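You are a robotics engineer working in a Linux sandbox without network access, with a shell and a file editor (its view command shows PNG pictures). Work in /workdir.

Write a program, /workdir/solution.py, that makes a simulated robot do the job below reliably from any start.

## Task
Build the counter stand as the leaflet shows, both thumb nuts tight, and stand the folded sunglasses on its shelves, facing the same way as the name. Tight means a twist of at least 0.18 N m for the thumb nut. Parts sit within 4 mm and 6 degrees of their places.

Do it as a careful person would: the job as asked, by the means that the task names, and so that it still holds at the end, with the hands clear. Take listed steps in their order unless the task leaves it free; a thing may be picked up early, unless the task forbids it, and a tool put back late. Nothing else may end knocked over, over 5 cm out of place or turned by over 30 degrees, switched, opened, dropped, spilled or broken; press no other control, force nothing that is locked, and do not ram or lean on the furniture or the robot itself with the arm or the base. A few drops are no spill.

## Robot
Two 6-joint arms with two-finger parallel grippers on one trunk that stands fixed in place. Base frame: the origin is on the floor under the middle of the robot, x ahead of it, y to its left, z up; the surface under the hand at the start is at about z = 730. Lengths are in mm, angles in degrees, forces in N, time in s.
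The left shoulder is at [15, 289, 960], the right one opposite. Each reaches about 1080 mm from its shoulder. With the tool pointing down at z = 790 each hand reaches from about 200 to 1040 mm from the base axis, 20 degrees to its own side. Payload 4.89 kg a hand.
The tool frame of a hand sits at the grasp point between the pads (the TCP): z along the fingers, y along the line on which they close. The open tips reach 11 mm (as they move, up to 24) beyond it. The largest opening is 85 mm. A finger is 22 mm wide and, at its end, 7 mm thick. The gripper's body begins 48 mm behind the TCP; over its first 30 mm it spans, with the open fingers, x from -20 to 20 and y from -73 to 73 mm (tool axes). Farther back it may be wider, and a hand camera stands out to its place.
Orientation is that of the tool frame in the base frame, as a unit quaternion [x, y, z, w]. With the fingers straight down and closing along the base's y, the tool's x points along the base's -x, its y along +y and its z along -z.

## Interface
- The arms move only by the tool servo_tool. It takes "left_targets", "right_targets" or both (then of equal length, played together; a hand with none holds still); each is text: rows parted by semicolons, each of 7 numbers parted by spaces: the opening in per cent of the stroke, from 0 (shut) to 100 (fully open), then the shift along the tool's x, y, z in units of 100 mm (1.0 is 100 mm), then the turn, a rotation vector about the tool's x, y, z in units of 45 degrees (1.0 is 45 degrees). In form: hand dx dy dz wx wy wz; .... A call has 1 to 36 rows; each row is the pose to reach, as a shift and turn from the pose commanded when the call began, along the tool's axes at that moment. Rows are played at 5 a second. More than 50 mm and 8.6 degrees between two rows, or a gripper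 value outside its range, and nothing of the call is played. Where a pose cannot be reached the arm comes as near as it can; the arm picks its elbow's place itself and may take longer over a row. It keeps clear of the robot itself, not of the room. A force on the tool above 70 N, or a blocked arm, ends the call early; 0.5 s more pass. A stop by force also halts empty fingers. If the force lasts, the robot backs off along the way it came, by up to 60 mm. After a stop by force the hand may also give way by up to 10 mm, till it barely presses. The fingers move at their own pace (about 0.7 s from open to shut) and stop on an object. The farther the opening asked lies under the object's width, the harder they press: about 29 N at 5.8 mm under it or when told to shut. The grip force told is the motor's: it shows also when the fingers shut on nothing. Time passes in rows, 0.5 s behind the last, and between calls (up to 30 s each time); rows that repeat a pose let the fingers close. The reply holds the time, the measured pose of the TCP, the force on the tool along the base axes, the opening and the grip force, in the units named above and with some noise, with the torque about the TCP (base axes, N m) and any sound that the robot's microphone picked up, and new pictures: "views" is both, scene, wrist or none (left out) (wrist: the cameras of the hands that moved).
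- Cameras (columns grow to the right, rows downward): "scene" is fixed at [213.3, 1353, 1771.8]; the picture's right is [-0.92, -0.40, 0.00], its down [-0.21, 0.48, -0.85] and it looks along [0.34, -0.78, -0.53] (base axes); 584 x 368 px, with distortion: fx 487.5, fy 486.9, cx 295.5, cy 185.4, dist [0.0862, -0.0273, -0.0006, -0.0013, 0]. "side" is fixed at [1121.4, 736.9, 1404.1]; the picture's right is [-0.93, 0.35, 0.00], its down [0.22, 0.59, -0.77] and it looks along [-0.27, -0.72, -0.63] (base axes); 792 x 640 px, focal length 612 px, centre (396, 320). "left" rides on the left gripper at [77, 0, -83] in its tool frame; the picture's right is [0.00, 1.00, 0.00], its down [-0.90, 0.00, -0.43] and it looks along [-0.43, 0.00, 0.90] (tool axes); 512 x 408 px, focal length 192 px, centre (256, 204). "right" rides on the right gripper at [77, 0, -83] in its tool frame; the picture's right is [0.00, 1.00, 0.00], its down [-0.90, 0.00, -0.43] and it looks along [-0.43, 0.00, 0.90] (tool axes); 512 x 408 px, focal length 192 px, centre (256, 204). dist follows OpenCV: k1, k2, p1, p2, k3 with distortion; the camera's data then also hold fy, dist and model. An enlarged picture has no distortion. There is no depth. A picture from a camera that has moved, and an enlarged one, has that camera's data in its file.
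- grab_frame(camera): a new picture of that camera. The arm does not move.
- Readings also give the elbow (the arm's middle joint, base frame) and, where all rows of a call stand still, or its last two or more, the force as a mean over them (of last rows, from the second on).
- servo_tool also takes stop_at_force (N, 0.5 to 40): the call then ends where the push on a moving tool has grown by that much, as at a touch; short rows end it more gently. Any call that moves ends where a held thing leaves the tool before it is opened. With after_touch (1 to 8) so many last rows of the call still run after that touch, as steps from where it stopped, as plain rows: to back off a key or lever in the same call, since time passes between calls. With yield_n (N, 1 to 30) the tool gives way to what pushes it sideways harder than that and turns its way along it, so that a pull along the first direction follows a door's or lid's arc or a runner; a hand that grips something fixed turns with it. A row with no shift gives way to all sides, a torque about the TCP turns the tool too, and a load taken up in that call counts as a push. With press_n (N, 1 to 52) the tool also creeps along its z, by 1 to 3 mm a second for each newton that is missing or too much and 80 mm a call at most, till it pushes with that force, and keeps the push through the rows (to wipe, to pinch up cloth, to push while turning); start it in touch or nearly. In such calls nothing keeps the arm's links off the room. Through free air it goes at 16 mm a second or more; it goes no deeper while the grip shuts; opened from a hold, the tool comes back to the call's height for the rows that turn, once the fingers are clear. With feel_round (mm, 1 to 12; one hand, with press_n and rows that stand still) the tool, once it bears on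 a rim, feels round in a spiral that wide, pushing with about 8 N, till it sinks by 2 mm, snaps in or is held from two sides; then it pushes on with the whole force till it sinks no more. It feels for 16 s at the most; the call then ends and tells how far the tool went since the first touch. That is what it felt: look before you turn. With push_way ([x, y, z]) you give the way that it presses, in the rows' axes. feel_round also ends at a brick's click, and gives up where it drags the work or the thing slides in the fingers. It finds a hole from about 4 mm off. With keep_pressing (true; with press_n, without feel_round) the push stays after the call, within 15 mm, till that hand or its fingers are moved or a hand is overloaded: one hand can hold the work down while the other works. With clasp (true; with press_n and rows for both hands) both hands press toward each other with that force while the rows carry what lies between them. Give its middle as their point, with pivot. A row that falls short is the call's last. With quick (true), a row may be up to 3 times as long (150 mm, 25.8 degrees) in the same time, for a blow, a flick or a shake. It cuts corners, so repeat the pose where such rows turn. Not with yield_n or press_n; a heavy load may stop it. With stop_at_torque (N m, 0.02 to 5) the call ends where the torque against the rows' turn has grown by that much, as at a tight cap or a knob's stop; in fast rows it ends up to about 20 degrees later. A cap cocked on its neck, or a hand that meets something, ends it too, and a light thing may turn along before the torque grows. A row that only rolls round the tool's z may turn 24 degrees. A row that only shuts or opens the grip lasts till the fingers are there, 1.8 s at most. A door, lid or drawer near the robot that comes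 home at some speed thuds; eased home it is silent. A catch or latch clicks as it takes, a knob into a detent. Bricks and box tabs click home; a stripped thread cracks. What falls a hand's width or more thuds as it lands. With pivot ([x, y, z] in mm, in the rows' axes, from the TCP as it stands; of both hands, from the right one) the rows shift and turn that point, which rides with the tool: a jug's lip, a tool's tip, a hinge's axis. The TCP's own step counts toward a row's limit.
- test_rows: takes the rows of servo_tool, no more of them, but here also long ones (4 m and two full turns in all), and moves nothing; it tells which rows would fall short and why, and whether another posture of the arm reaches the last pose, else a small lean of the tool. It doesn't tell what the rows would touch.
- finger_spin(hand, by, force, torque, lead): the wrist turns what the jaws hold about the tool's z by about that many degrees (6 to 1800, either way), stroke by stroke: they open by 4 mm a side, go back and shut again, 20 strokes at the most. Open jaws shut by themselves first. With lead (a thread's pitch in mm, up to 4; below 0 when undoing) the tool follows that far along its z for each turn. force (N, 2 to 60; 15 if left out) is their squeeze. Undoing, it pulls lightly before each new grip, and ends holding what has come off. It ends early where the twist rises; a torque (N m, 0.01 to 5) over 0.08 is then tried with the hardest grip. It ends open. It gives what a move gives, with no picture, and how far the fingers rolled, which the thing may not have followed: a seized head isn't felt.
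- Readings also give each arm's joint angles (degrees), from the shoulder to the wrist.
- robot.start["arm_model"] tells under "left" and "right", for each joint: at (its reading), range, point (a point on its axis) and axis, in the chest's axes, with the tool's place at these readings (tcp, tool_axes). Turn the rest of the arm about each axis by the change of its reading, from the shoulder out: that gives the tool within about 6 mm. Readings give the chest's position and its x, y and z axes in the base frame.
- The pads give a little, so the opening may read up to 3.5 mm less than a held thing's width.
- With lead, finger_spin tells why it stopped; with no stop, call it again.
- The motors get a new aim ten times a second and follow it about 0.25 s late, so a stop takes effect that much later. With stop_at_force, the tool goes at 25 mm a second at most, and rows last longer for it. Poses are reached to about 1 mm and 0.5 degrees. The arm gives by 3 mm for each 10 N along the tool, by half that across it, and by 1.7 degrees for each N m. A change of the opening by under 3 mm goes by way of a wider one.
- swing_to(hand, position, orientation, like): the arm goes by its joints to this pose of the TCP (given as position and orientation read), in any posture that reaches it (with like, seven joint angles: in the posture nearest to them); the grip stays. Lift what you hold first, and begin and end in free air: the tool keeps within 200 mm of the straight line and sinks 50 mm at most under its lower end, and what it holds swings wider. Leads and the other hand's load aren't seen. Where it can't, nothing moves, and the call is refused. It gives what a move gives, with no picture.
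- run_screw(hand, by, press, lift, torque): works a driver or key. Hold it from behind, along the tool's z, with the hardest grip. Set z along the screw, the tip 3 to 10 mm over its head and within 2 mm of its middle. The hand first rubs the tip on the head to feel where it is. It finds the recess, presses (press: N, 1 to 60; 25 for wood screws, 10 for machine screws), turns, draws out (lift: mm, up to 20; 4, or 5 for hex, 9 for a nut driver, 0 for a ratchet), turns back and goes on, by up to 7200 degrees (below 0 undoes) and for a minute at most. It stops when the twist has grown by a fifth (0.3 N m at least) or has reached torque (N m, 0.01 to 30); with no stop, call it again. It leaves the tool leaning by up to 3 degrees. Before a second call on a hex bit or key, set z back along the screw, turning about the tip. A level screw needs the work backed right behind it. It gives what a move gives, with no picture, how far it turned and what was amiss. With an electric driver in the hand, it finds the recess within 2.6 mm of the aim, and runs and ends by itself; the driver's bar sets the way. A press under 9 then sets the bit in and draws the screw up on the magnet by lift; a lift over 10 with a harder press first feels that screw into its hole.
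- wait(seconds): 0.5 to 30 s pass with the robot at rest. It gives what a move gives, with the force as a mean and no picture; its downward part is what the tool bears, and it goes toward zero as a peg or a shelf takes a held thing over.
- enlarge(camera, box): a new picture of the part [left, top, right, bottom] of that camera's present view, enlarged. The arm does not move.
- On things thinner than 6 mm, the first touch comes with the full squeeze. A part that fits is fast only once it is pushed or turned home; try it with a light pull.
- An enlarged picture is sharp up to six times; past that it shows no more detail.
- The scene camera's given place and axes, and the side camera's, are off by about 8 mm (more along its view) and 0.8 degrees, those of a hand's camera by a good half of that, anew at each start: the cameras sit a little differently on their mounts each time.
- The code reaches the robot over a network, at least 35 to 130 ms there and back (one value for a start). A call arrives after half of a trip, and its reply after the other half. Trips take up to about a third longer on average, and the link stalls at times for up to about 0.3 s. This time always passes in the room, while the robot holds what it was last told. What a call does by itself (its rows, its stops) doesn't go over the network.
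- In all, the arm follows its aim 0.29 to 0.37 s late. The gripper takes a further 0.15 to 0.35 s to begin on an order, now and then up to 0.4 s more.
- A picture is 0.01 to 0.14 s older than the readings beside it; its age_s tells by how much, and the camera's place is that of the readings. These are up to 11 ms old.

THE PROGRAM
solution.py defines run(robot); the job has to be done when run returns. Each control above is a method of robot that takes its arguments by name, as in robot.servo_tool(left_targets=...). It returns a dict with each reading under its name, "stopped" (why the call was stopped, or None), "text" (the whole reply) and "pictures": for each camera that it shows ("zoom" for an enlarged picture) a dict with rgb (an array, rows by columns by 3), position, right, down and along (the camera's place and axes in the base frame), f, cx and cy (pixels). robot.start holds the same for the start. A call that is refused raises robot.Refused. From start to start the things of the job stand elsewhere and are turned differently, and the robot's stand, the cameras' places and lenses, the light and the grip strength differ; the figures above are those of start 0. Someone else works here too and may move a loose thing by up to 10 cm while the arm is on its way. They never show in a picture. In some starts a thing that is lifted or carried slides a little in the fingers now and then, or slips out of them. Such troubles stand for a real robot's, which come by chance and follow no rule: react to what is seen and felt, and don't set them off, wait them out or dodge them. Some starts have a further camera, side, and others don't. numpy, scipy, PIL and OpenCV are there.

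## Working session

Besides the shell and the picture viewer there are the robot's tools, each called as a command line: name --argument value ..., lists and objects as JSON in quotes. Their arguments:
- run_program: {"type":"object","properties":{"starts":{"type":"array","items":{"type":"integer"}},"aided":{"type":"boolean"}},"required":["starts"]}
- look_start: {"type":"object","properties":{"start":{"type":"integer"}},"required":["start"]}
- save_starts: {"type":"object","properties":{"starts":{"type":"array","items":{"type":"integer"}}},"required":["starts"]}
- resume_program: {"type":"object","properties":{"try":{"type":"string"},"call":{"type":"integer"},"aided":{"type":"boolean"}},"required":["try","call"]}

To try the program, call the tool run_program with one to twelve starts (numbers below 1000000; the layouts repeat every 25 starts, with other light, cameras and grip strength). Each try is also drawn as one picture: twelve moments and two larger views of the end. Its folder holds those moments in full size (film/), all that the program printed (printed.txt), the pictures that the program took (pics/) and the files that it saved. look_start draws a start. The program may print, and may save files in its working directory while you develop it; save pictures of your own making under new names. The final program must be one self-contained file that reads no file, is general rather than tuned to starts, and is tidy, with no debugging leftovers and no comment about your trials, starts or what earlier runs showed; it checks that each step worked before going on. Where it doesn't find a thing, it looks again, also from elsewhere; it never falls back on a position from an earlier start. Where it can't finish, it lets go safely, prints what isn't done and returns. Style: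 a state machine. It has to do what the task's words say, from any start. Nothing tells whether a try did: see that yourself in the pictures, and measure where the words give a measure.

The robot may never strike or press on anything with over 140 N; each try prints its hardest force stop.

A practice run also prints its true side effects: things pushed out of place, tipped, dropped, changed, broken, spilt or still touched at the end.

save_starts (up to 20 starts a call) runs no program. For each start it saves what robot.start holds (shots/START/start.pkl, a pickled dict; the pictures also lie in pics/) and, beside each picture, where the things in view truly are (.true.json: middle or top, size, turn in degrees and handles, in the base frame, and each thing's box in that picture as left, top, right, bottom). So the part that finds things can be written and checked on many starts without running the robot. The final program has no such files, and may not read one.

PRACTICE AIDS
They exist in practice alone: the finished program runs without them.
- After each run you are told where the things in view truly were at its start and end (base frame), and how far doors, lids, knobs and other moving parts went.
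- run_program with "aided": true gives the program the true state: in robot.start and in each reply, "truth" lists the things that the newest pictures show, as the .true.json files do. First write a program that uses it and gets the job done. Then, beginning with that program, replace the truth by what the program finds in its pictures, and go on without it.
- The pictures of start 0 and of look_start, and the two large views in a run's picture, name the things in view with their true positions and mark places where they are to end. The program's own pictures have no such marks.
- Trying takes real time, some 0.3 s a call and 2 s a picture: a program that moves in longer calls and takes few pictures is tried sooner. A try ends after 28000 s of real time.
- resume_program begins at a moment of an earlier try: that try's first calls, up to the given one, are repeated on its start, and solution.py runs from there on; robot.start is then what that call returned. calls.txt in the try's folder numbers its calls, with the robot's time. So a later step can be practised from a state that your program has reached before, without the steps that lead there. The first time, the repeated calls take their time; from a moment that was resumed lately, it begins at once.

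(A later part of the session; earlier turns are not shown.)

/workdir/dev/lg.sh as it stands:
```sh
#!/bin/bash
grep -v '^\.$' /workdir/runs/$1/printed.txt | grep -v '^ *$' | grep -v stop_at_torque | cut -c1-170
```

run_program --starts '[402,406,412,416,421]' --aided true

```text
start 402: the program ran to its end; ended at 435 s after 226 calls; force stops 0; side effects: none; picture: runs/029_start402/film.png
truly, at the start (base frame, mm): concrete foot middle [830.0, -75.0, 748.0], turned 107.0 degrees; short maple post middle [677.0, 256.0, 787.0], turned -66.0 degrees; small shelf middle [757.0, -516.0, 740.0], turned -43.0 degrees; sample sunglasses middle [631.0, -69.0, 752.0], turned -88.0 degrees; long maple post middle [713.0, 173.0, 814.0], turned -66.0 degrees; small shelf middle [897.0, -380.0, 740.0], turned -89.0 degrees; sample sunglasses middle [669.0, -244.0, 751.0], turned -84.0 degrees; grooved upright middle [746.0, 286.0, 825.0], turned -66.0 degrees; grooved upright middle [782.0, 203.0, 825.0], turned 114.0 degrees; mirror panel middle [836.0, 276.0, 801.0], turned -66.0 degrees; name board middle [1067.0, -334.0, 746.0], turned -157.0 degrees; thumb nut middle [816.0, -345.0, 738.0], turned 69.0 degrees; thumb nut middle [729.0, -334.0, 738.0], turned 173.0 degrees; white sample sunglasses right temple middle [684.0, -247.0, 756.0], turned to 87.6 degrees (shut 88.0, open 0.0); white sample sunglasses left temple middle [678.0, -239.0, 756.0], turned to 88.0 degrees (shut 88.0, open 0.0); orange sample sunglasses right temple middle [645.0, -72.0, 757.0], turned to 87.6 degrees (shut 88.0, open 0.0)
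truly, at the end (base frame, mm): concrete foot middle [830.0, -75.0, 748.0], turned 107.0 degrees; short maple post middle [677.0, 257.0, 787.0], turned -67.0 degrees; small shelf middle [757.0, -516.0, 740.0], turned -43.0 degrees; sample sunglasses middle [631.0, -69.0, 752.0], turned -88.0 degrees; long maple post middle [712.0, 174.0, 814.0], turned -66.0 degrees; small shelf middle [897.0, -380.0, 740.0], turned -89.0 degrees; sample sunglasses middle [669.0, -244.0, 751.0], turned -84.0 degrees; grooved upright middle [801.0, -149.0, 827.0], turned 107.0 degrees; grooved upright middle [766.0, -30.0, 827.0], turned -74.0 degrees; mirror panel middle [784.0, -90.0, 831.0], turned -73.0 degrees; name board middle [1067.0, -334.0, 746.0], turned -157.0 degrees; thumb nut middle [816.0, -345.0, 738.0], turned 69.0 degrees; thumb nut middle [729.0, -334.0, 738.0], turned 173.0 degrees
truly, parts that move: white sample sunglasses right temple turns from 88 (shut) to 0 (open) degrees: 87.6 at the start, 87.6 to 87.6 on the way, 87.6 at the end; white sample sunglasses left temple turns from 88 (shut) to 0 (open) degrees: 88 at the start, 88 to 88 on the way, 88 at the end; orange sample sunglasses right temple turns from 88 (shut) to 0 (open) degrees: 87.6 at the start, 87.6 to 87.6 on the way, 87.6 at the end; orange sample sunglasses left temple turns from 88 (shut) to 0 (open) degrees: 88 at the start, 88 to 88 on the way, 88 at the end
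                                                                                                                                                                                                                                                                                                                                                                                                                                                                                                                                                                                                                                                                                                                                                                                                                                                                                                                                                                                                                                                                                                                                                                                                                                                                                                                                                                                                                                                                                                                                                                                                                                                                                                                                                                                                                                                                                                                                                                                                                                                                                                                                                                                                                                                                                                                                                   
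t=435 done 3/12 rss 212 cpu 50
225 DROP mirror at [848.  122.7 888.7]
226 mount heard: thud
226 mount: the mirror slipped out of the hand
226 recover mirror
232 search mirror
306 take: the fingers did not find the mirror
306 recover mirror

start 406: the program ran to its end; ended at 454 s after 212 calls; force stops 0; side effects: none; picture: runs/029_start406/film.png
truly, at the start (base frame, mm): concrete foot middle [882.0, -125.0, 748.0], turned -100.0 degrees; short maple post middle [677.0, 276.0, 787.0], turned -93.0 degrees; small shelf middle [774.0, -444.0, 740.0], turned -76.0 degrees; sample sunglasses middle [724.0, 43.0, 752.0], turned -61.0 degrees; long maple post middle [673.0, 186.0, 814.0], turned -93.0 degrees; small shelf middle [897.0, -429.0, 740.0], turned -94.0 degrees; sample sunglasses middle [731.0, -262.0, 751.0], turned -97.0 degrees; grooved upright middle [752.0, 273.0, 825.0], turned -93.0 degrees; grooved upright middle [748.0, 183.0, 825.0], turned 87.0 degrees; mirror panel middle [828.0, 224.0, 801.0], turned -93.0 degrees; name board middle [1038.0, -437.0, 746.0], turned -9.0 degrees; thumb nut middle [733.0, -147.0, 738.0], turned -175.0 degrees; thumb nut middle [642.0, -173.0, 738.0], turned 157.0 degrees; white sample sunglasses left temple middle [741.0, -259.0, 756.0], turned to 88.0 degrees (shut 88.0, open 0.0); white sample sunglasses right temple middle [745.0, -268.0, 756.0], turned to 87.6 degrees (shut 88.0, open 0.0)
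truly, at the end (base frame, mm): concrete foot middle [882.0, -125.0, 748.0], turned -100.0 degrees; short maple post middle [677.0, 276.0, 787.0], turned -93.0 degrees; small shelf middle [774.0, -444.0, 740.0], turned -76.0 degrees; sample sunglasses middle [724.0, 43.0, 752.0], turned -61.0 degrees; long maple post middle [673.0, 186.0, 814.0], turned -93.0 degrees; small shelf middle [897.0, -429.0, 740.0], turned -94.0 degrees; sample sunglasses middle [731.0, -262.0, 751.0], turned -97.0 degrees; grooved upright middle [939.0, -71.0, 827.0], turned -100.0 degrees; grooved upright middle [918.0, -193.0, 827.0], turned 80.0 degrees; mirror panel middle [828.0, 230.0, 811.0], turned -93.0 degrees; name board middle [1038.0, -437.0, 746.0], turned -9.0 degrees; thumb nut middle [733.0, -147.0, 738.0], turned -175.0 degrees; thumb nut middle [642.0, -173.0, 738.0], turned 157.0 degrees
truly, parts that move: white sample sunglasses left temple turns from 88 (shut) to 0 (open) degrees: 88 at the start, 88 to 88 on the way, 88 at the end; white sample sunglasses right temple turns from 88 (shut) to 0 (open) degrees: 87.6 at the start, 87.6 to 87.6 on the way, 87.6 at the end; orange sample sunglasses right temple turns from 88 (shut) to 0 (open) degrees: 87.6 at the start, 87.6 to 87.6 on the way, 87.6 at the end; orange sample sunglasses left temple turns from 88 (shut) to 0 (open) degrees: 88 at the start, 88 to 88 on the way, 88 at the end
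                                                                                                                                                                                                                                                                                                                                                                                                                                                                                                                                                                                                                                                                                                                                                                                                                                                                                                                                                                                                                                                                                                                                                                                                                                                                                                                                                                                                                                                                                                                                                                                                                                                                                                                                                                                                                                                                                                                                                                                                                                                                                                                                                                                                                                                                                                                                                                                                       
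t=454 done 11/12 rss 278 cpu 95
218 take: the mirror slipped out of the hand
218 recover mirror
223 search mirror
274 search mirror
329 search mirror
454 give_up mirror
454 recover mirror

start 412: the program ran to its end; ended at 423 s after 209 calls; force stops 0; side effects: none; picture: runs/029_start412/film.png
truly, at the start (base frame, mm): concrete foot middle [846.0, 35.0, 748.0], turned -89.0 degrees; short maple post middle [701.0, 360.0, 787.0], turned -70.0 degrees; small shelf middle [751.0, -281.0, 740.0], turned 71.0 degrees; sample sunglasses middle [697.0, 101.0, 752.0], turned -110.0 degrees; long maple post middle [732.0, 275.0, 814.0], turned -70.0 degrees; small shelf middle [938.0, -301.0, 740.0], turned -96.0 degrees; sample sunglasses middle [636.0, -98.0, 751.0], turned -94.0 degrees; grooved upright middle [772.0, 385.0, 825.0], turned -70.0 degrees; grooved upright middle [803.0, 301.0, 825.0], turned 110.0 degrees; mirror panel middle [861.0, 370.0, 801.0], turned -70.0 degrees; name board middle [1103.0, -280.0, 746.0], turned -56.0 degrees; thumb nut middle [640.0, -319.0, 738.0], turned -57.0 degrees; thumb nut middle [866.0, -365.0, 738.0], turned 95.0 degrees; white sample sunglasses right temple middle [650.0, -103.0, 756.0], turned to 87.6 degrees (shut 88.0, open 0.0); white sample sunglasses left temple middle [645.0, -94.0, 756.0], turned to 88.0 degrees (shut 88.0, open 0.0); orange sample sunglasses left temple middle [707.0, 101.0, 757.0], turned to 88.0 degrees (shut 88.0, open 0.0)
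truly, at the end (base frame, mm): concrete foot middle [846.0, 35.0, 748.0], turned -89.0 degrees; short maple post middle [701.0, 360.0, 787.0], turned -70.0 degrees; small shelf middle [751.0, -281.0, 740.0], turned 71.0 degrees; sample sunglasses middle [697.0, 101.0, 752.0], turned -110.0 degrees; long maple post middle [732.0, 275.0, 814.0], turned -70.0 degrees; small shelf middle [938.0, -301.0, 740.0], turned -96.0 degrees; sample sunglasses middle [636.0, -98.0, 751.0], turned -94.0 degrees; grooved upright middle [894.0, 97.0, 827.0], turned -89.0 degrees; grooved upright middle [895.0, -27.0, 827.0], turned 91.0 degrees; mirror panel middle [894.0, 36.0, 831.0], turned -89.0 degrees; name board middle [1103.0, -280.0, 746.0], turned -56.0 degrees; thumb nut middle [640.0, -319.0, 738.0], turned -57.0 degrees; thumb nut middle [866.0, -365.0, 738.0], turned 95.0 degrees
truly, parts that move: white sample sunglasses right temple turns from 88 (shut) to 0 (open) degrees: 87.6 at the start, 87.6 to 87.6 on the way, 87.6 at the end; white sample sunglasses left temple turns from 88 (shut) to 0 (open) degrees: 88 at the start, 88 to 88 on the way, 88 at the end; orange sample sunglasses left temple turns from 88 (shut) to 0 (open) degrees: 88 at the start, 88 to 88 on the way, 88 at the end; orange sample sunglasses right temple turns from 88 (shut) to 0 (open) degrees: 87.6 at the start, 87.6 to 87.6 on the way, 87.6 at the end
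                                                                                                                                                                                                                                                                                                                                                                                                                                                                                                                                                                                                                                                                                                                                                                                                                                                                                                                                                                                                                                                                                                                                                                                                                                                                                                                                                                                                                                                                                                                                                                                                                                                                                                                                                                                                                                                                                                                                                                                                                                                                                                                                                                                                                                                                                                                                                                                                                    
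t=423 done 3/12 rss 213 cpu 47
221 DROP mirror at [843.  307.1 914.7]
223 mount heard: thud
223 mount: the mirror slipped out of the hand
223 recover mirror
228 search mirror

start 416: the program ran to its end; ended at 624 s after 275 calls; force stops 0; side effects: none; picture: runs/029_start416/film.png
truly, at the start (base frame, mm): concrete foot middle [822.0, 32.0, 748.0], turned -101.0 degrees; short maple post middle [756.0, 418.0, 787.0], turned -107.0 degrees; small shelf middle [1040.0, -257.0, 740.0], turned -19.0 degrees; sample sunglasses middle [658.0, 61.0, 752.0], turned -59.0 degrees; long maple post middle [730.0, 332.0, 814.0], turned -107.0 degrees; small shelf middle [824.0, -283.0, 740.0], turned -86.0 degrees; sample sunglasses middle [675.0, -116.0, 751.0], turned -77.0 degrees; grooved upright middle [828.0, 396.0, 825.0], turned -107.0 degrees; grooved upright middle [802.0, 310.0, 825.0], turned 73.0 degrees; mirror panel middle [890.0, 331.0, 801.0], turned -107.0 degrees; name board middle [1022.0, -82.0, 746.0], turned -64.0 degrees; thumb nut middle [673.0, -244.0, 738.0], turned 36.0 degrees; thumb nut middle [883.0, -437.0, 738.0], turned -110.0 degrees; white sample sunglasses right temple middle [689.0, -117.0, 756.0], turned to 87.6 degrees (shut 88.0, open 0.0); white sample sunglasses left temple middle [682.0, -110.0, 756.0], turned to 88.0 degrees (shut 88.0, open 0.0); orange sample sunglasses left temple middle [663.0, 69.0, 757.0], turned to 88.0 degrees (shut 88.0, open 0.0)
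truly, at the end (base frame, mm): concrete foot middle [822.0, 32.0, 748.0], turned -101.0 degrees; short maple post middle [756.0, 418.0, 787.0], turned -107.0 degrees; small shelf middle [1040.0, -257.0, 740.0], turned -19.0 degrees; sample sunglasses middle [642.0, 61.0, 752.0], turned -50.0 degrees; long maple post middle [730.0, 332.0, 814.0], turned -107.0 degrees; small shelf middle [824.0, -283.0, 740.0], turned -86.0 degrees; sample sunglasses middle [675.0, -116.0, 751.0], turned -77.0 degrees; grooved upright middle [882.0, 83.0, 827.0], turned -102.0 degrees; grooved upright middle [857.0, -39.0, 827.0], turned 79.0 degrees; mirror panel middle [869.0, 22.0, 831.0], turned 79.0 degrees; name board middle [1022.0, -82.0, 746.0], turned -64.0 degrees; thumb nut middle [673.0, -244.0, 738.0], turned 36.0 degrees; thumb nut middle [883.0, -437.0, 738.0], turned -110.0 degrees
truly, parts that move: white sample sunglasses right temple turns from 88 (shut) to 0 (open) degrees: 87.6 at the start, 87.6 to 87.6 on the way, 87.6 at the end; white sample sunglasses left temple turns from 88 (shut) to 0 (open) degrees: 88 at the start, 88 to 88 on the way, 88 at the end; orange sample sunglasses left temple turns from 88 (shut) to 0 (open) degrees: 88 at the start, 87.9 to 88 on the way, 88 at the end; orange sample sunglasses right temple turns from 88 (shut) to 0 (open) degrees: 87.6 at the start, 87.5 to 87.6 on the way, 87.6 at the end
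                                                                                                                                                                                                                                                                                                                                                                                                                                                                                                                                                                                                                                                                                                                                                                                                                                                                                                                                                                                                                                                                                                                                                                                                                                                                                                                                                                                                                                                                                                                                                                                                                                                                                                                                                                                                                                                                                                                                                                                                                                                                                                                                                                                                                                                                                                                            
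t=624 done 3/12 rss 220 cpu 106
221 DROP mirror at [792.8 204.5 839.7]
222 hand_over: the mirror slipped out of the hand
222 recover mirror
228 search mirror
279 slide mirror
310 search mirror
352 slide mirror
384 search mirror
426 slide mirror
458 search mirror

start 421: the program ran to its end; ended at 483 s after 230 calls; force stops 0; side effects: none; picture: runs/029_start421/film.png
truly, at the start (base frame, mm): concrete foot middle [859.0, -79.0, 748.0], turned -92.0 degrees; short maple post middle [784.0, 283.0, 787.0], turned -78.0 degrees; small shelf middle [1051.0, -166.0, 740.0], turned 14.0 degrees; sample sunglasses middle [671.0, -4.0, 752.0], turned -76.0 degrees; long maple post middle [802.0, 195.0, 814.0], turned -78.0 degrees; small shelf middle [858.0, -347.0, 740.0], turned 93.0 degrees; sample sunglasses middle [742.0, -313.0, 751.0], turned -95.0 degrees; grooved upright middle [858.0, 298.0, 825.0], turned -78.0 degrees; grooved upright middle [876.0, 210.0, 825.0], turned 102.0 degrees; mirror panel middle [944.0, 270.0, 801.0], turned -78.0 degrees; name board middle [800.0, -534.0, 746.0], turned -44.0 degrees; thumb nut middle [749.0, -181.0, 738.0], turned 154.0 degrees; thumb nut middle [681.0, -314.0, 738.0], turned 48.0 degrees; white sample sunglasses right temple middle [756.0, -319.0, 756.0], turned to 87.6 degrees (shut 88.0, open 0.0); white sample sunglasses left temple middle [751.0, -310.0, 756.0], turned to 88.0 degrees (shut 88.0, open 0.0)
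truly, at the end (base frame, mm): concrete foot middle [859.0, -79.0, 748.0], turned -92.0 degrees; short maple post middle [784.0, 283.0, 787.0], turned -78.0 degrees; small shelf middle [1051.0, -166.0, 740.0], turned 14.0 degrees; sample sunglasses middle [671.0, -4.0, 752.0], turned -76.0 degrees; long maple post middle [802.0, 195.0, 814.0], turned -78.0 degrees; small shelf middle [858.0, -347.0, 740.0], turned 93.0 degrees; sample sunglasses middle [742.0, -313.0, 751.0], turned -95.0 degrees; grooved upright middle [909.0, -19.0, 827.0], turned -92.0 degrees; grooved upright middle [905.0, -142.0, 827.0], turned 88.0 degrees; mirror panel middle [907.0, -82.0, 831.0], turned 88.0 degrees; name board middle [800.0, -534.0, 746.0], turned -44.0 degrees; thumb nut middle [749.0, -181.0, 738.0], turned 154.0 degrees; thumb nut middle [681.0, -314.0, 738.0], turned 48.0 degrees
truly, parts that move: white sample sunglasses right temple turns from 88 (shut) to 0 (open) degrees: 87.6 at the start, 87.6 to 87.6 on the way, 87.6 at the end; white sample sunglasses left temple turns from 88 (shut) to 0 (open) degrees: 88 at the start, 88 to 88 on the way, 88 at the end; orange sample sunglasses right temple turns from 88 (shut) to 0 (open) degrees: 87.6 at the start, 87.6 to 87.6 on the way, 87.6 at the end; orange sample sunglasses left temple turns from 88 (shut) to 0 (open) degrees: 88 at the start, 88 to 88 on the way, 88 at the end
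                                                                                                                                                                                                                                                                                                                                                                                                                                                                                                                                                                                                                                                                                                                                                                                                                                                                                                                                                                                                                                                                                                                                                                                                                                                                                                                                                                                                                                                                                                                                                                                                                                                                                                                                                                                                                                                                                                                                                                                                                                                                                                                                                                                                                                                                                                                                                                         
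t=483 done 3/12 rss 218 cpu 63
221 DROP mirror at [728.8 137.9 959.2]
223 hand_over heard: thud
223 hand_over: the mirror slipped out of the hand
223 recover mirror
228 search mirror
272 slide mirror
302 search mirror
```

```bash
cd /workdir; dev/lg.sh 029_start406 | awk '/TAKE mirror/{p=1} p' | cut -c1-190 | head -70; for s in 402 412 416 421; do echo == $s; dev/lg.sh 029_start$s | awk '/RELEASE mirror/{p=1} p' | head -3; dev/lg.sh 029_start$s | grep -c markings; done; ls runs/029_start406 runs/029_start406/film
```

```text
 207 TAKE mirror
     #50 measure mirror q0.98 a0.31 s0.36 shift [ 0.  -0.1 -0.1] [-0.2  0.4 -0.3] | true [-0.3  1.  -0.3] yaw -0 tilt 3
     clasp w 3.9 28.8 F [-0.3  0.4  1. ]
take: the mirror slipped out of the hand
 218 RECOVER mirror
 223 SEARCH mirror
     #51 measure foot q0.97 a0.08 s0.17 shift [-0.3  0.2  0. ] [ 0.  0. -0.] | true [ 0.6 -0.7 -0.2] yaw -0 tilt 0
     #52 measure block q0.80 a0.86 s1.88 shift [2.  0.4 0. ] [0.  0.  0.1] | true [-0.1  0.1  0. ] yaw -0 tilt 0
     #53 measure mirror q0.57 a0.38 s1.37 shift [0.  0.4 0.1] [-1.1  1.5 -4.4] | true [-1.5  8.   9.5] yaw 4 tilt 12
     #54 measure mirror q0.76 a0.59 s1.38 shift [-2.9  8.4  6.8] [ 7.1  7.9 -3. ] | true [-9.2  4.1  3.2] yaw 2 tilt 12
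     #55 find mirror q0.76 a0.60 s0.70 at [891.8  56.4 758. ] up [0. 1. 0.] | true [-53.  237.7  53. ] yaw -83 tilt 12
     #56 measure mirror q0.58 a0.32 s2.92 shift [-0.  -0.1  0.5] [0.2 0.  0.7] | true [-8.8  4.2  2.8] yaw 2 tilt 12
     #57 measure mirror q0.79 a0.51 s2.92 shift [-4.  -9.1  0.1] [-7.9  3.8  2.2] | true [-0.5 -0.8  3.2] yaw 0 tilt 12
     #58 find mirror q0.97 a0.80 s0.40 at [850.7 249.7 732. ] up [0. 1. 0.] | true [ 42.2 -22.9  79. ] yaw -0 tilt 12
the mirror is out of reach where it was seen
 274 SEARCH mirror
     #59 measure foot q0.97 a0.63 s0.52 shift [-0.2 -0.1  0. ] [ 0. -0.  0.] | true [ 0.5 -0.4 -0.2] yaw -0 tilt 0
     #60 measure block q0.76 a0.45 s2.10 shift [1.9 0.3 0. ] [0.  0.  0.1] | true [0.1 0.2 0. ] yaw -0 tilt 0
     #61 measure mirror q0.98 a-0.56 s0.17 shift [-0.1  0.7  0. ] [0.  0.  0.3] | true [ 42.3 -23.6  79. ] yaw -0 tilt 12
     #62 find mirror q0.73 a0.53 s1.65 at [845.3 284.3 810.8] up [-1.   0.1 -0. ] | true [-11.5  10.5   1.1] yaw -93 tilt 12
     #63 measure mirror q0.57 a0.34 s3.52 shift [-0.7 -0.4  0. ] [ 0. -0.  2.] | true [-10.9  10.8   1.1] yaw -95 tilt 12
     #64 find mirror q0.92 a0.78 s0.43 at [959.2 -24.7 732. ] up [0. 1. 0.] | true [-67.2 243.5  79. ] yaw 7 tilt 12
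the mirror is out of reach where it was seen
 329 SEARCH mirror
     #65 measure foot q0.85 a0.34 s1.55 shift [-0.1 -0.3  0. ] [ 0. -0. -0.] | true [ 0.3 -0.1 -0.2] yaw -0 tilt 0
     #66 measure block q0.87 a0.74 s0.55 shift [1.7 0.3 0. ] [0.  0.  0.2] 
     #67 measure mirror q0.92 a0.67 s0.04 shift [-0.2 -1.4  0. ] [0.  0.  0.2] | true [-66.9 244.9  79. ] yaw 7 tilt 12
     #68 find mirror q0.90 a0.41 s1.19 at [720. 207. 758.] up [0. 1. 0.] | true [43.1 26.  53. ] yaw 180 tilt 12
     #69 measure mirror q0.46 a0.16 s3.72 shift [0.  0.1 0. ] [ 0. -0. -0.] | true [43.1 25.9 53. ] yaw 180 tilt 12
     #70 find mirror q0.97 a0.59 s0.23 at [848.6 202.1 732. ] up [0. 1. 0.] | true [44.3 25.  79. ] yaw -0 tilt 12
     #71 measure foot q0.91 a0.65 s5.08 shift [-0.3 -0.2  0. ] [ 0. -0. -0.] | true [ 0.6 -0.3 -0.2] yaw -0 tilt 0
     #72 measure block q0.74 a0.46 s2.58 shift [1.8 0.3 0. ] [0.  0.  0.1] | true [0.1 0.2 0. ] yaw -0 tilt 0
     #73 measure mirror q0.97 a0.87 s0.27 shift [0.  0.1 0. ] [0. 0. 0.] | true [44.3 24.9 79. ] yaw -0 tilt 12
     #74 find mirror q0.81 a0.66 s1.08 at [740.1 309.3 757.6] up [ 0. -0.  1.] | true [ 89.  -82.  -11.6] yaw -90 tilt 12
     #75 measure mirror q0.26 a-0.32 s1.76 shift [ 0.1  0.3 -0. ] [-0.  -0.   0.3] | true [ 88.9 -82.4 -11.6] yaw -90 tilt 12
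     #76 find mirror q0.94 a0.77 s0.30 at [850.8 249.5 732. ] up [0. 1. 0.] | true [ 42.1 -22.4  79. ] yaw -0 tilt 12
 454 GIVE_UP mirror
 454 RECOVER mirror
Not done: mirror
t=454 done 11/12 rss 278 cpu 95
218 take: the mirror slipped out of the hand
218 recover mirror
223 search mirror
274 search mirror
329 search mirror
454 give_up mirror
454 recover mirror
== 402
 408 RELEASE mirror
     #68 measure mirror q0.79 a0.53 s0.85 shift [ 0.  -0.8  0.9] [-0.6  0.1 -0.1] | true [-0.  -1.1 -0.8] yaw -180 tilt 0
     plan mirror left seat 0.1 spot (0, 0, 116) w 4 skew 0 lean 15 cpu 0
2
== 412
 393 RELEASE mirror
     #69 measure mirror q1.00 a0.73 s0.51 shift [-0.   0.1  0.1] [ 0.5 -0.   0. ] | true [-0.1  0.9 -0.4] yaw 0 tilt 0
     plan mirror right seat 7.0 spot (32, 0, 124) w 4 skew 0 lean 55 cpu 0
2
== 416
 595 RELEASE mirror
     #86 measure mirror q0.99 a0.49 s0.73 shift [-0.   0.4  0.1] [0.5 0.1 0.1] | true [-0.2  0.2 -0. ] yaw -180 tilt 0
     plan mirror right seat 0.3 spot (0, 0, 116) w 4 skew 0 lean 30 cpu 0
2
== 421
 452 RELEASE mirror
     #77 measure mirror q0.91 a0.54 s1.13 shift [ 0.  -0.7  0.4] [-0.5  0.2  0.4] | true [ 0.2 -1.  -0.6] yaw 180 tilt 0
     plan mirror right seat 1.2 spot (32, 0, 124) w 4 skew 0 lean 45 cpu 0
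2
runs/029_start406:
calls.txt
cases.pkl
film
film.png
pics
printed.txt
solution.py

runs/029_start406/film:
00_0s.png
01_24s.png
02_56s.png
03_81s.png
04_99s.png
05_133s.png
06_160s.png
07_204s.png
08_242s.png
09_306s.png
10_368s.png
11_454s.png
```

```bash
cd /workdir/dev; cat cl.py; python3 cl.py 029_start406 '[54,57,58]'; grep -n -B3 -A3 '21[5-9]\.' ../runs/029_start406/calls.txt | cut -c1-220 | head -20
```

```text
from vl import *
ALL=dict(SHAPES,stud=STUD,pads=PADS)
NEWCAMS=pickle.load(open('/workdir/dev/newcams.pkl','rb'))
class Run:
    def __init__(s,run):
        s.C,s.raw=pickle.load(open(f'/workdir/runs/{run}/cases.pkl','rb')); s.arms={n:A(n) for n in('left','right')}; s.cache={}; s.name=run
        if not s.raw[0].get('new'):
            st=start(int(run.split('start')[1]))
            for h in s.arms:
                d=st['pictures'][h]; m=frame_of_axes(d['position'],d['right'],d['down'],d['along'])
                far={('4','right'):4.04,('12','right'):2.4}.get((run.split('start')[1],h),0)
                b=place_of(m@along(Z,-far)@inv(CAMERA_MOUNT))-place_of(Arm(h,st).tool)
                for p in s.raw.values():
                    if p['arm']==h: p['mount']=frame(-b)@p['mount']@along(Z,-far)
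    def pic(s,n):
        if n not in s.cache:
            if len(s.cache)>40: s.cache.clear()
            s.cache[n]=pic_of(s.raw[n],s.arms); s.cache[n].truth=s.raw[n]['truth']
        return s.cache[n]
    def case(s,i):
        c=s.C[i]; S=Scene(); S.table_outline=c['outline']; S.things=[Thing(n,p) for n,p,w in c['things']]
        for n,(e,t) in c['cams'].items(): s.arms[n].errors,s.arms[n].table_tone=e[:6],t
        if s.name in NEWCAMS and c['state'] not in('survey','align_cameras'):
            for n,a in s.arms.items(): a.errors=NEWCAMS[s.name][n][:6]
        wo=[t for t,(n,p,w) in zip(S.things,c['things']) if w]
        held=c['state'] in('mount','hand_over','put_down','put_back') and 'guess' in c and c['guess'][2][4]>=5
        for a in s.arms.values(): a.load=wo[0] if held else None
        g=Guess(ALL[c['shape']],*c['guess']) if 'guess' in c else None
        return S,g,[s.pic(n) for n in c['pics']],wo
NM2=dict(NM,**{'sample sunglasses':'glasses'})
def vs(name,pose,P):
    shape=ALL[name]; n=name.split()[-1] if 'glasses' in name else name; c=[t for p in P for t in p.truth if NM2[t['name']]==n]
    if not c: return None
    mid=carry(pose,(shape.middle*(1,n!='glasses',1))[None])[0]; t=min(c[::-1],key=lambda t:round(length(t['centre']-mid),1))
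    return np.r_[t['centre']-mid,(t['yaw']-np.degrees(np.arctan2(pose[1,0],pose[0,0]))+180)%360-180,t['tilt']]
def show(run,idx,k=.8,cols=3,tint=False,crop=None):
    R=Run(run) if isinstance(run,str) else run; ims=[]
    for i in idx:
        S,g,P,wo=R.case(i); c=R.C[i]; sh=ALL[c['shape']]
        for p in P[:4]:
            ims.append(draw(p,[(sh,c['fit']['pose'])]+([(sh,g.pose,(0,0,255))] if g and 0 else []),k,boxes=S.solids(*wo),label='#%d %s'%(i,p.arm.name),crop=crop))
            if tint: ims.append(cv2.resize(cv2.cvtColor((p.tint(sh.colour)*255).astype(np.uint8),cv2.COLOR_GRAY2BGR),None,fx=k,fy=k))
    mont(ims,cols)
if __name__=='__main__': show(sys.argv[1],eval(sys.argv[2]),*map(eval,sys.argv[3:]))
import 0.6
121-121 211.6 s servo_tool
122-122 212.5 s servo_tool
123-123 214.2 s servo_tool
124:124 215.3 s wait
125:125 215.4 s enlarge
126:126 216.9 s servo_tool
127:127 218.2 s servo_tool
128:128 219.3 s servo_tool
129-129 223.3 s servo_tool
130-130 228.4 s servo_tool
131-131 231.9 s servo_tool
```

View /tmp/m.png

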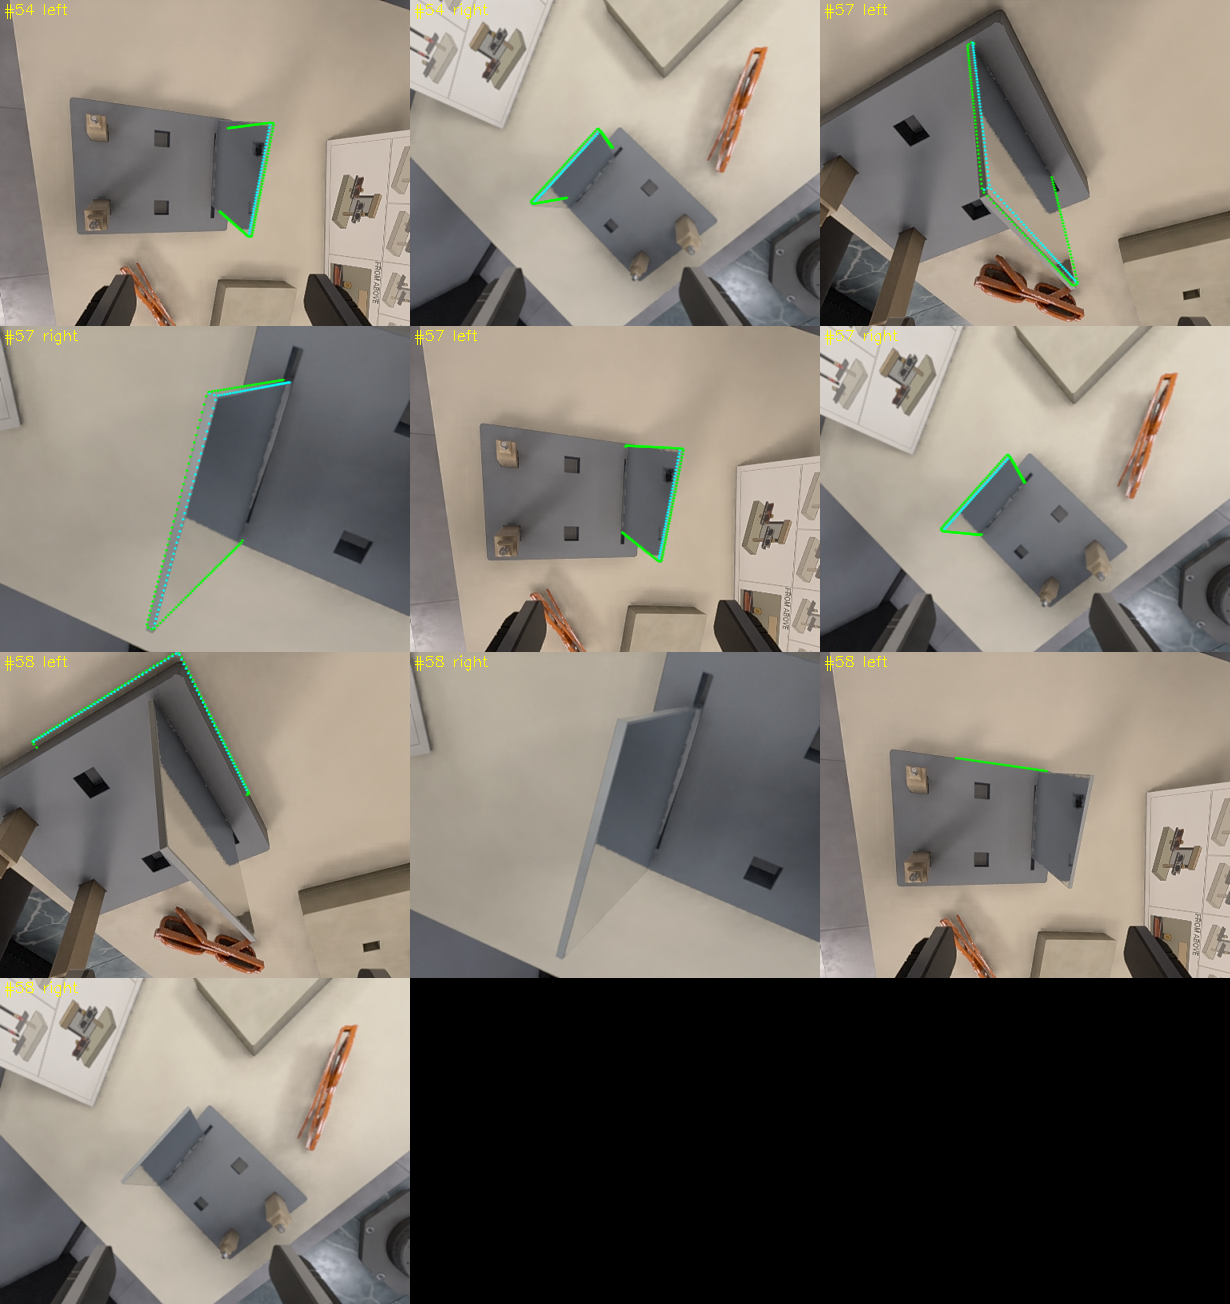

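```bash
cd /workdir; sed -n 60,378p src/d_vision.py
```

```text
    def camera(self):
        return self.camera_with(self.arm.errors)

    def camera_with(self, errors):
        return self.tool @ CAMERA_MOUNT @ shifted(errors)

    def pixels(self, local):
        """Where points in the camera's frame show."""
        return self.focal * local[..., :2] / np.maximum(local[..., 2:], 1) + self.centre

    def project(self, points):
        return self.pixels(carry(inv(self.camera), points))

    def within(self, pixels, margin=3):
        return ((pixels > margin) & (pixels < self.size - 1 - margin)).all(-1)

    def rays(self, pixels):
        local = np.concatenate([(pixels - self.centre) / self.focal, np.ones_like(pixels[..., :1])], -1)
        return local @ self.camera[:3, :3].T

    def depths(self, boxes):
        """The depth of the nearest box at each pixel."""
        grid = np.stack(np.meshgrid(*(np.arange(1.5, size, 4) for size in self.size)), -1)
        depths = np.full(grid.shape[:2], 1e4, np.float32)
        for shape, corners in zip(boxes, carry(inv(self.camera) @ boxes, CUBE)):
            if corners[:, 2].max() > 0:
                pixels = self.pixels(corners) / 4
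                (left, top), (right, bottom) = np.clip([pixels.min(0) - 1, pixels.max(0) + 2], 0, 1e4).astype(int)
                part = np.s_[top:bottom, left:right]
                hits = first_hit(self.camera[None, :3, 3], self.rays(grid[part]), shape[None])
                depths[part] = np.minimum(depths[part], hits)
        return cv2.resize(cv2.erode(depths, np.ones((2, 2))), self.size, interpolation=cv2.INTER_NEAREST)

    def tint(self, colour):
        """For each pixel, from 0 to 1, how well it fits a material. Colours count relative to the table's."""
        red, light, blue = np.moveaxis(self.tone - self.arm.table_tone, -1, 0)
        red, blue = red - light, blue - light
        match colour:
            case "table":
                return all_of(ramp(abs(blue), 0.07, 0.045), ramp(abs(red), 0.05, 0.03), ramp(light, -0.7, -0.5))
            case "maple":
                return all_of(ramp(red - blue, 0.08, 0.14), ramp(red, 0.025, 0.05), ramp(red, 0.22, 0.15),
                              ramp(blue, -0.33, -0.25))
            case "slate":
                return all_of(ramp(blue - red, 0.16, 0.23), ramp(light, -1.5, -1.2))
            case "black":
                glossy = all_of(ramp(blue, 0.02, 0.045), ramp(light, -0.1, -0.3), ramp(blue - red, 0.23, 0.17))
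                return np.maximum(all_of(ramp(light, -0.8, -1.2), ramp(blue, -0.1, 0)), glossy)
            case "brass":
                glaring = all_of(ramp(light, 0.2, 0.3), ramp(blue, -0.04, -0.09), ramp(red, 0.04, 0.02))
                return np.maximum(all_of(ramp(blue, -0.17, -0.33), ramp(red + 0.15 * blue, 0.22, 0.14)), glaring)
            case "orange":
                return ramp(red + 0.15 * blue, 0.14, 0.3)
            case "paper":
                paper = all_of(ramp(blue, 0.025, 0.045), ramp(light, -0.7, -0.5), ramp(blue - red, 0.15, 0.11))
                return cv2.morphologyEx(cv2.medianBlur(paper, 5), cv2.MORPH_CLOSE, self.disc(90))
            case "white":
                plain = cv2.morphologyEx(cv2.GaussianBlur(blue, (0, 0), 1.5), cv2.MORPH_OPEN, self.disc(40))
                return all_of(ramp(blue - np.clip(plain, -0.02, 0.03), 0.015, 0.04), ramp(light, -0.95, -0.7))
            case "glass":
                return 1 - np.maximum(self.tint("table"), 0.5 * all_of(self.tint("slate"), ramp(light, -1, -0.8)))
            case "pit":
                depth = cv2.morphologyEx(light, cv2.MORPH_BLACKHAT, self.disc(40))
                return all_of(ramp(depth, 0.1, 0.3), ramp(blue, 0.06, 0.02), ramp(red, 0.08, 0.05))

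    def disc(self, size):
        """A patch that covers about `size` of the table."""
        return np.ones([int(size * self.focal / (self.camera[2, 3] - TABLE_HEIGHT)) | 1] * 2, np.uint8)

    def relief(self):
        """The picture scaled so that its grain has slopes of about 1, and less where it is bright."""
        smooth = self.smooth
        grain = max(np.percentile(np.abs(np.gradient(smooth, axis=1)), 35), 0.12)
        return np.log(smooth + 100) * np.float32(100 / grain)

    def edge_distances(self):
        """For each of the ways an edge can run, each pixel's distance from the nearest such edge, in quarter pixels."""
        dx, dy = (cv2.Sobel(self.relief, cv2.CV_32F, *order) for order in ((1, 0), (0, 1)))
        edges = cv2.Canny(dx.astype(np.int16), dy.astype(np.int16), 36, 72, L2gradient=True) > 0
        ways = np.arctan2(2 * (dx * dy).sum(-1), (dx ** 2 - dy ** 2).sum(-1)) / 2 + np.pi / 2
        near = [edges & (np.cos(2 * (ways - k * np.pi / EDGE_WAYS)) > 0.75) for k in range(EDGE_WAYS)]
        distances = (cv2.distanceTransform((~mask).astype(np.uint8), cv2.DIST_L2, 3) for mask in near)
        return np.array([np.minimum(4 * np.minimum(plane, 64) + 0.5, 255).astype(np.uint8) for plane in distances])

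    def edge_matches(self, edges, pose, reach, boxes):
        """Seeks the plain edges of a thing within `reach`: their points, normals, image places and weights."""
        eye = place_of(self.camera)
        points = carry(pose, edges[:, 0])
        pixels = self.project(points)
        ways = self.project(points + tangents_of(edges) @ pose[:3, :3].T) - pixels
        scales = self.focal / np.maximum((points - eye) @ self.camera[:3, 2], 1)
        weights = showing(edges, place_of(inv(pose) @ self.camera)) * self.within(pixels, 5) * length(ways) / scales
        live = weights > 0.15
        live[live] = ~hidden(eye, points[live], boxes)
        if not live.any():
            return None
        pixels, ways, scales = pixels[live], unit(ways[live]), scales[live]
        normals, span = ways[:, ::-1] * (1, -1), np.maximum(reach * scales, 2.0)
        shares = np.linspace(-1, 1, 25)
        line = pixels[:, None] + np.multiply.outer(span, shares)[..., None] * normals[:, None]
        low, high = (sum(sample(self.relief, line + (aside * ways + side * normals)[:, None])
                         for aside in (-1.5, 0, 1.5)) for side in (-0.5, 0.5))
        slopes = length(high - low) / 3
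        before, middle, after = slopes[:, :-2], slopes[:, 1:-1], slopes[:, 2:]
        merits = ((middle > before) & (middle >= after) & (middle > 4.5)) * np.sqrt(middle) * np.exp(-shares[1:-1] ** 2)
        best = np.arange(len(line)), merits.argmax(1)
        fine = (before - after)[best] / np.minimum(2 * (before + after - 2 * middle)[best], -1e-9)
        offsets = span * (shares[1:-1][best[1]] + np.clip(fine, -0.5, 0.5) * (shares[1] - shares[0]))
        found = (merits[best] > 0) * ramp(middle[best], 3, 25)
        return Matches(self, edges[live, 0], normals / np.hypot(0.25 * scales, 0.45)[:, None],
                       pixels + offsets[:, None] * normals, weights[live], found)


@dataclass
class Matches:
    """Points on a thing's edges and where a picture shows them. The normals scale pixels to likely errors.

    They are `on_hand` if the points are given in the frame of the tool that carries the camera.
    """
    picture: Picture
    points: np.ndarray
    normals: np.ndarray
    pixels: np.ndarray
    weights: np.ndarray
    found: np.ndarray
    on_hand: bool = False

    def misses(self, poses, errors):
        poses = self.picture.tool if self.on_hand else poses
        local = carry(inv(self.picture.camera_with(errors)) @ poses, self.points)
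        return ((self.picture.pixels(local) - self.pixels) * self.normals).sum(-1)


class View:
    """A picture made ready to judge poses of one shape by its colour and its edges."""

    def __init__(self, picture, shape, depths, bare):
        """`depths` are those of the other things; `bare` marks where the background is plain."""
        self.picture, self.shape, self.depths = picture, shape, depths
        gain = 2 * picture.tint(shape.colour) - 1 if shape.colour else 0 * depths
        self.gain = np.where(bare, gain, np.minimum(gain, 0.2))
        self.edge_gain = np.where(bare, 1, 0.6).astype(np.float32)
        self.spill = np.maximum(gain, 0) * bare
        self.likely = self.gain > 0.4
        self.keep(shape.edges, shape.faces, np.zeros((0, 3)))

    def keep(self, edges, faces, halo):
        """Takes samples of the shape's edges and faces, and of the points round it, to judge by."""
        rng = np.random.default_rng(0)
        self.edges, self.faces, self.halo = (rng.permutation(rows)[:240].astype(np.float32)
                                             for rows in (edges, faces, halo))
        self.mean_area = length(self.shape.faces[:, 1]).sum() / 4 * len(self.faces) / len(faces)

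    def focus(self, pose):
        """Leaves out what the shape itself hides at about this pose, and adds points just beyond its outline."""
        eye, solids = place_of(inv(pose) @ self.picture.camera), self.shape.solids
        edges, faces = (rows[~hidden(eye, rows[:, 0] + 1.5 * unit(rows[:, 1:].sum(1)), solids)]
                        for rows in (self.shape.edges, self.shape.faces))
        halo = edges[:, 0] + (2 + 2 * length(eye) / self.picture.focal) * unit(edges[:, 1:].sum(1))
        if len(edges) and len(faces):
            self.keep(edges, faces, halo[np.isinf(first_hit(eye[None], halo - eye, grown(solids, 1)))])

    def proposals(self, rest, heights, tilt, count, rng):
        """Shifts that put some point of the shape on a patch of its colour.

        The shape lies as in `rest`, with its middle at one of the heights, and is propped up by about `tilt`.
        """
        pixels = np.argwhere(self.likely)[:, ::-1].astype(float)
        if not len(pixels):
            return np.zeros((0, 6))
        turns = about(Z, rng.uniform(-180, 180, count)) @ frame(turn=rng.normal(size=(count, 3)) * (tilt, tilt, 0))
        corners = carry(rest, self.shape.corners)
        heights = rng.choice(heights, count) + corners[:, 2].min() - carry(turns, corners)[..., 2].min(1)
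        points = carry(turns @ rest, rng.choice(self.faces[:, 0], count)[:, None])[:, 0]
        eye, rays = place_of(self.picture.camera), self.picture.rays(rng.choice(pixels, count))
        places = eye + rays * ((heights + points[:, 2] - eye[2]) / rays[:, 2])[:, None] - points
        return np.column_stack([places, turn_of(turns)])

    def locate(self, relative, points):
        """For each pose and point: the ray's slopes, the depth, the pixel's index and whether it is in sight."""
        picture = self.picture
        x, y, depth = np.moveaxis(relative[:, :3, :3] @ points.T + relative[:, :3, 3:], 1, 0)
        depth = np.maximum(depth, 1)
        slopes, seen, index = (x / depth, y / depth), depth > 20, 0
        for slope, centre, size, stride in zip(slopes, picture.centre, picture.size, (1, picture.size[0])):
            pixel = (slope * float(picture.focal) + float(centre + 0.5)).astype(np.int32)
            seen &= (pixel > 1) & (pixel < size - 2)
            index = index + pixel * np.int32(stride)
        index *= seen
        return slopes, depth, index, seen & (depth < self.depths.take(index) + 3)

    def agreement(self, poses, tolerance):
        """For each pose: how much speaks for it, and how much of the shape is in sight (about 1 if all)."""
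        relative = (inv(self.picture.camera) @ poses).astype(np.float32)
        middles = carry(relative, self.shape.middle[None])[:, 0]
        margin = -0.7 * self.shape.radius * self.picture.focal / np.maximum(middles[:, 2:], 20)
        live = self.picture.within(self.picture.pixels(middles), margin)
        scores, relative = np.zeros((2, len(poses))), relative[live]
        eyes = place_of(inv(relative))

        (right, down), depth, index, seen = self.locate(relative, self.edges[:, 0])
        dx, dy, dz = np.moveaxis(relative[:, :3, :3] @ tangents_of(self.edges).T, 1, 0)
        dx, dy = dx - dz * right, dy - dz * down
        bins = (np.arctan2(dy, dx) * (EDGE_WAYS / np.pi) + 2 * EDGE_WAYS + 0.5).astype(np.int32) % EDGE_WAYS
        distances = self.picture.edge_distances.take(bins * self.depths.size + index) / np.float32(4)
        hits = np.maximum(1 - distances / (float(tolerance * self.picture.focal) / depth + 1.5), -0.3)
        weights = showing(self.edges, eyes) * np.hypot(dx, dy)
        weights *= seen / (weights.sum(1, keepdims=True) + 1e-9)
        scores[:, live] = (weights * hits * self.edge_gain.take(index)).sum(1), weights.sum(1)

        *_, index, seen = self.locate(relative, self.faces[:, 0])
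        areas = seen * np.maximum(eyes @ self.faces[:, 1].T - (self.faces[:, 0] * self.faces[:, 1]).sum(-1), 0)
        scale = 1 / (self.mean_area * length(middles[live]))
        scores[:, live] += scale * (areas * self.gain.take(index)).sum(1), scale * areas.sum(1)

        *_, index, seen = self.locate(relative, self.halo)
        scores[0, live] -= (seen * self.spill.take(index)).sum(1) / (len(self.halo) + 1)
        return scores / 2


@dataclass
class Guess:
    """A shape's supposed pose, and how far it may be off along and about the axes of a pivot."""
    shape: Shape
    pose: np.ndarray
    pivot: np.ndarray
    doubt: np.ndarray

    def poses(self, shifts):
        return self.pivot @ shifted(shifts) @ inv(self.pivot) @ self.pose

    def search(self, views, shifts=None, scatter=None):
        """The shift that the views speak for most, by random search from the given or from likely shifts."""
        rng = np.random.default_rng(1)
        doubt = np.asarray(self.doubt, float)
        if shifts is None:
            shifts, scatter = rng.normal(size=(600, 6)) * doubt * np.linspace(0, 1.5, 600)[:, None], doubt * 0.4
        shifts = shifts[:, None]
        for chains, share in zip((60, 30, 16, 10, 6, 4, 2, 1, 1), (1, 0.8, 0.6, 0.45, 0.3, 0.2, 0.12, 0.1, 0)):
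            flat = shifts.reshape(-1, 6)
            tolerance = 1 + share * min(np.max(scatter), 4)
            poses = self.poses(flat)
            gains, sights = np.hstack([sum(view.agreement(batch, tolerance) for view in views)
                                       for batch in np.array_split(poses, len(poses) // 1000 + 1)])
            strains = ((flat / np.maximum(doubt, 1e-6)) ** 2).sum(1)
            scores = (gains / (sights + 0.4) - 0.004 * strains).reshape(shifts.shape[:2])
            best = shifts[np.arange(len(shifts)), scores.argmax(1)][np.argsort(-scores.max(1))]
            cells = np.round(best / (6 * share * scatter + 1e-3))
            best = best[np.sort(np.unique(cells, axis=0, return_index=True)[1])[:chains]]
            count = 10 + 100 // chains
            steps = rng.normal(size=(len(best), count, 6)) * scatter * share
            shifts = best[:, None] + steps * (np.arange(count) > 0)[:, None]
        return best[0]

    def matches(self, picture, pose, reach, boxes):
        screens = np.concatenate([picture.screens, boxes, pose @ self.shape.solids])
        return picture.edge_matches(self.shape.edges, pose, reach, screens)

    def adjust(self, matches, shift, reach, arms=()):
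        """Fits the shift to the matches, and with it the errors of `arms`. Also gives the misses."""
        doubt = np.concatenate([self.doubt] + [MOUNT_DOUBT] * len(arms))
        values = np.concatenate([shift] + [arm.errors for arm in arms])
        count = sum(len(match.points) for match in matches)
        matches = matches + [match for arm in arms for match in arm.landmarks]
        probes = np.vstack([0 * doubt, 0.01 * np.eye(len(doubt))])
        weights = np.concatenate([match.weights * match.found for match in matches])
        for _ in range(4):
            shifts, *errors = np.split(values + probes, 1 + len(arms), 1)
            poses, errors = self.poses(shifts), dict(zip(arms, errors))
            misses = np.hstack([match.misses(poses, errors.get(match.picture.arm, match.picture.arm.errors))
                                for match in matches])
            slopes = (misses[1:] - misses[0]) * 100 * doubt[:, None]
            trust = 0.15 * weights / (1 + (misses[0] / reach) ** 2) ** 1.5
            values -= doubt * np.linalg.solve((slopes * trust) @ slopes.T + np.eye(len(doubt)),
                                              slopes @ (trust * misses[0]) + values / np.maximum(doubt, 1e-9))
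        for arm, errors in zip(arms, values[6:].reshape(-1, 6)):
            arm.errors = errors
        return values[:6], misses[0, :count]

    def polish(self, pictures, boxes, shift, reaches=(2.5, 1.5, 1, 1), arms=()):
        """Draws the shape's edges onto those in the pictures."""
        quality = 0.0
        for reach in reaches:
            pose = self.poses(shift)
            matches = list(filter(None, (self.matches(picture, pose, reach, boxes) for picture in pictures)))
            if matches:
                shift, misses = self.adjust(matches, shift, reach, arms)
                hits = (np.concatenate([match.found for match in matches]) > 0) & (np.abs(misses) < 2)
                quality = np.average(hits, weights=np.concatenate([match.weights for match in matches]))
        return Fit(self.poses(shift), quality)


@dataclass
class Fit:
    """A measured pose, the share of its edges that were found, how well it agrees and how much of it shows."""
    pose: np.ndarray
    quality: float = 0.0
    agreement: float = 0.0
    sight: float = 0.0

    @property
    def worth(self):
        return self.agreement * min(2 * self.sight, 1)

    @property
    def merit(self):
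        """Like the worth, for the choice among fits to the same pictures."""
        return self.agreement * self.sight / (self.sight + 1)

    @property
    def plausible(self):
        return self.worth > 0.12


class Scene:
    """The table and the things on it, and the ways to find them in pictures."""
```

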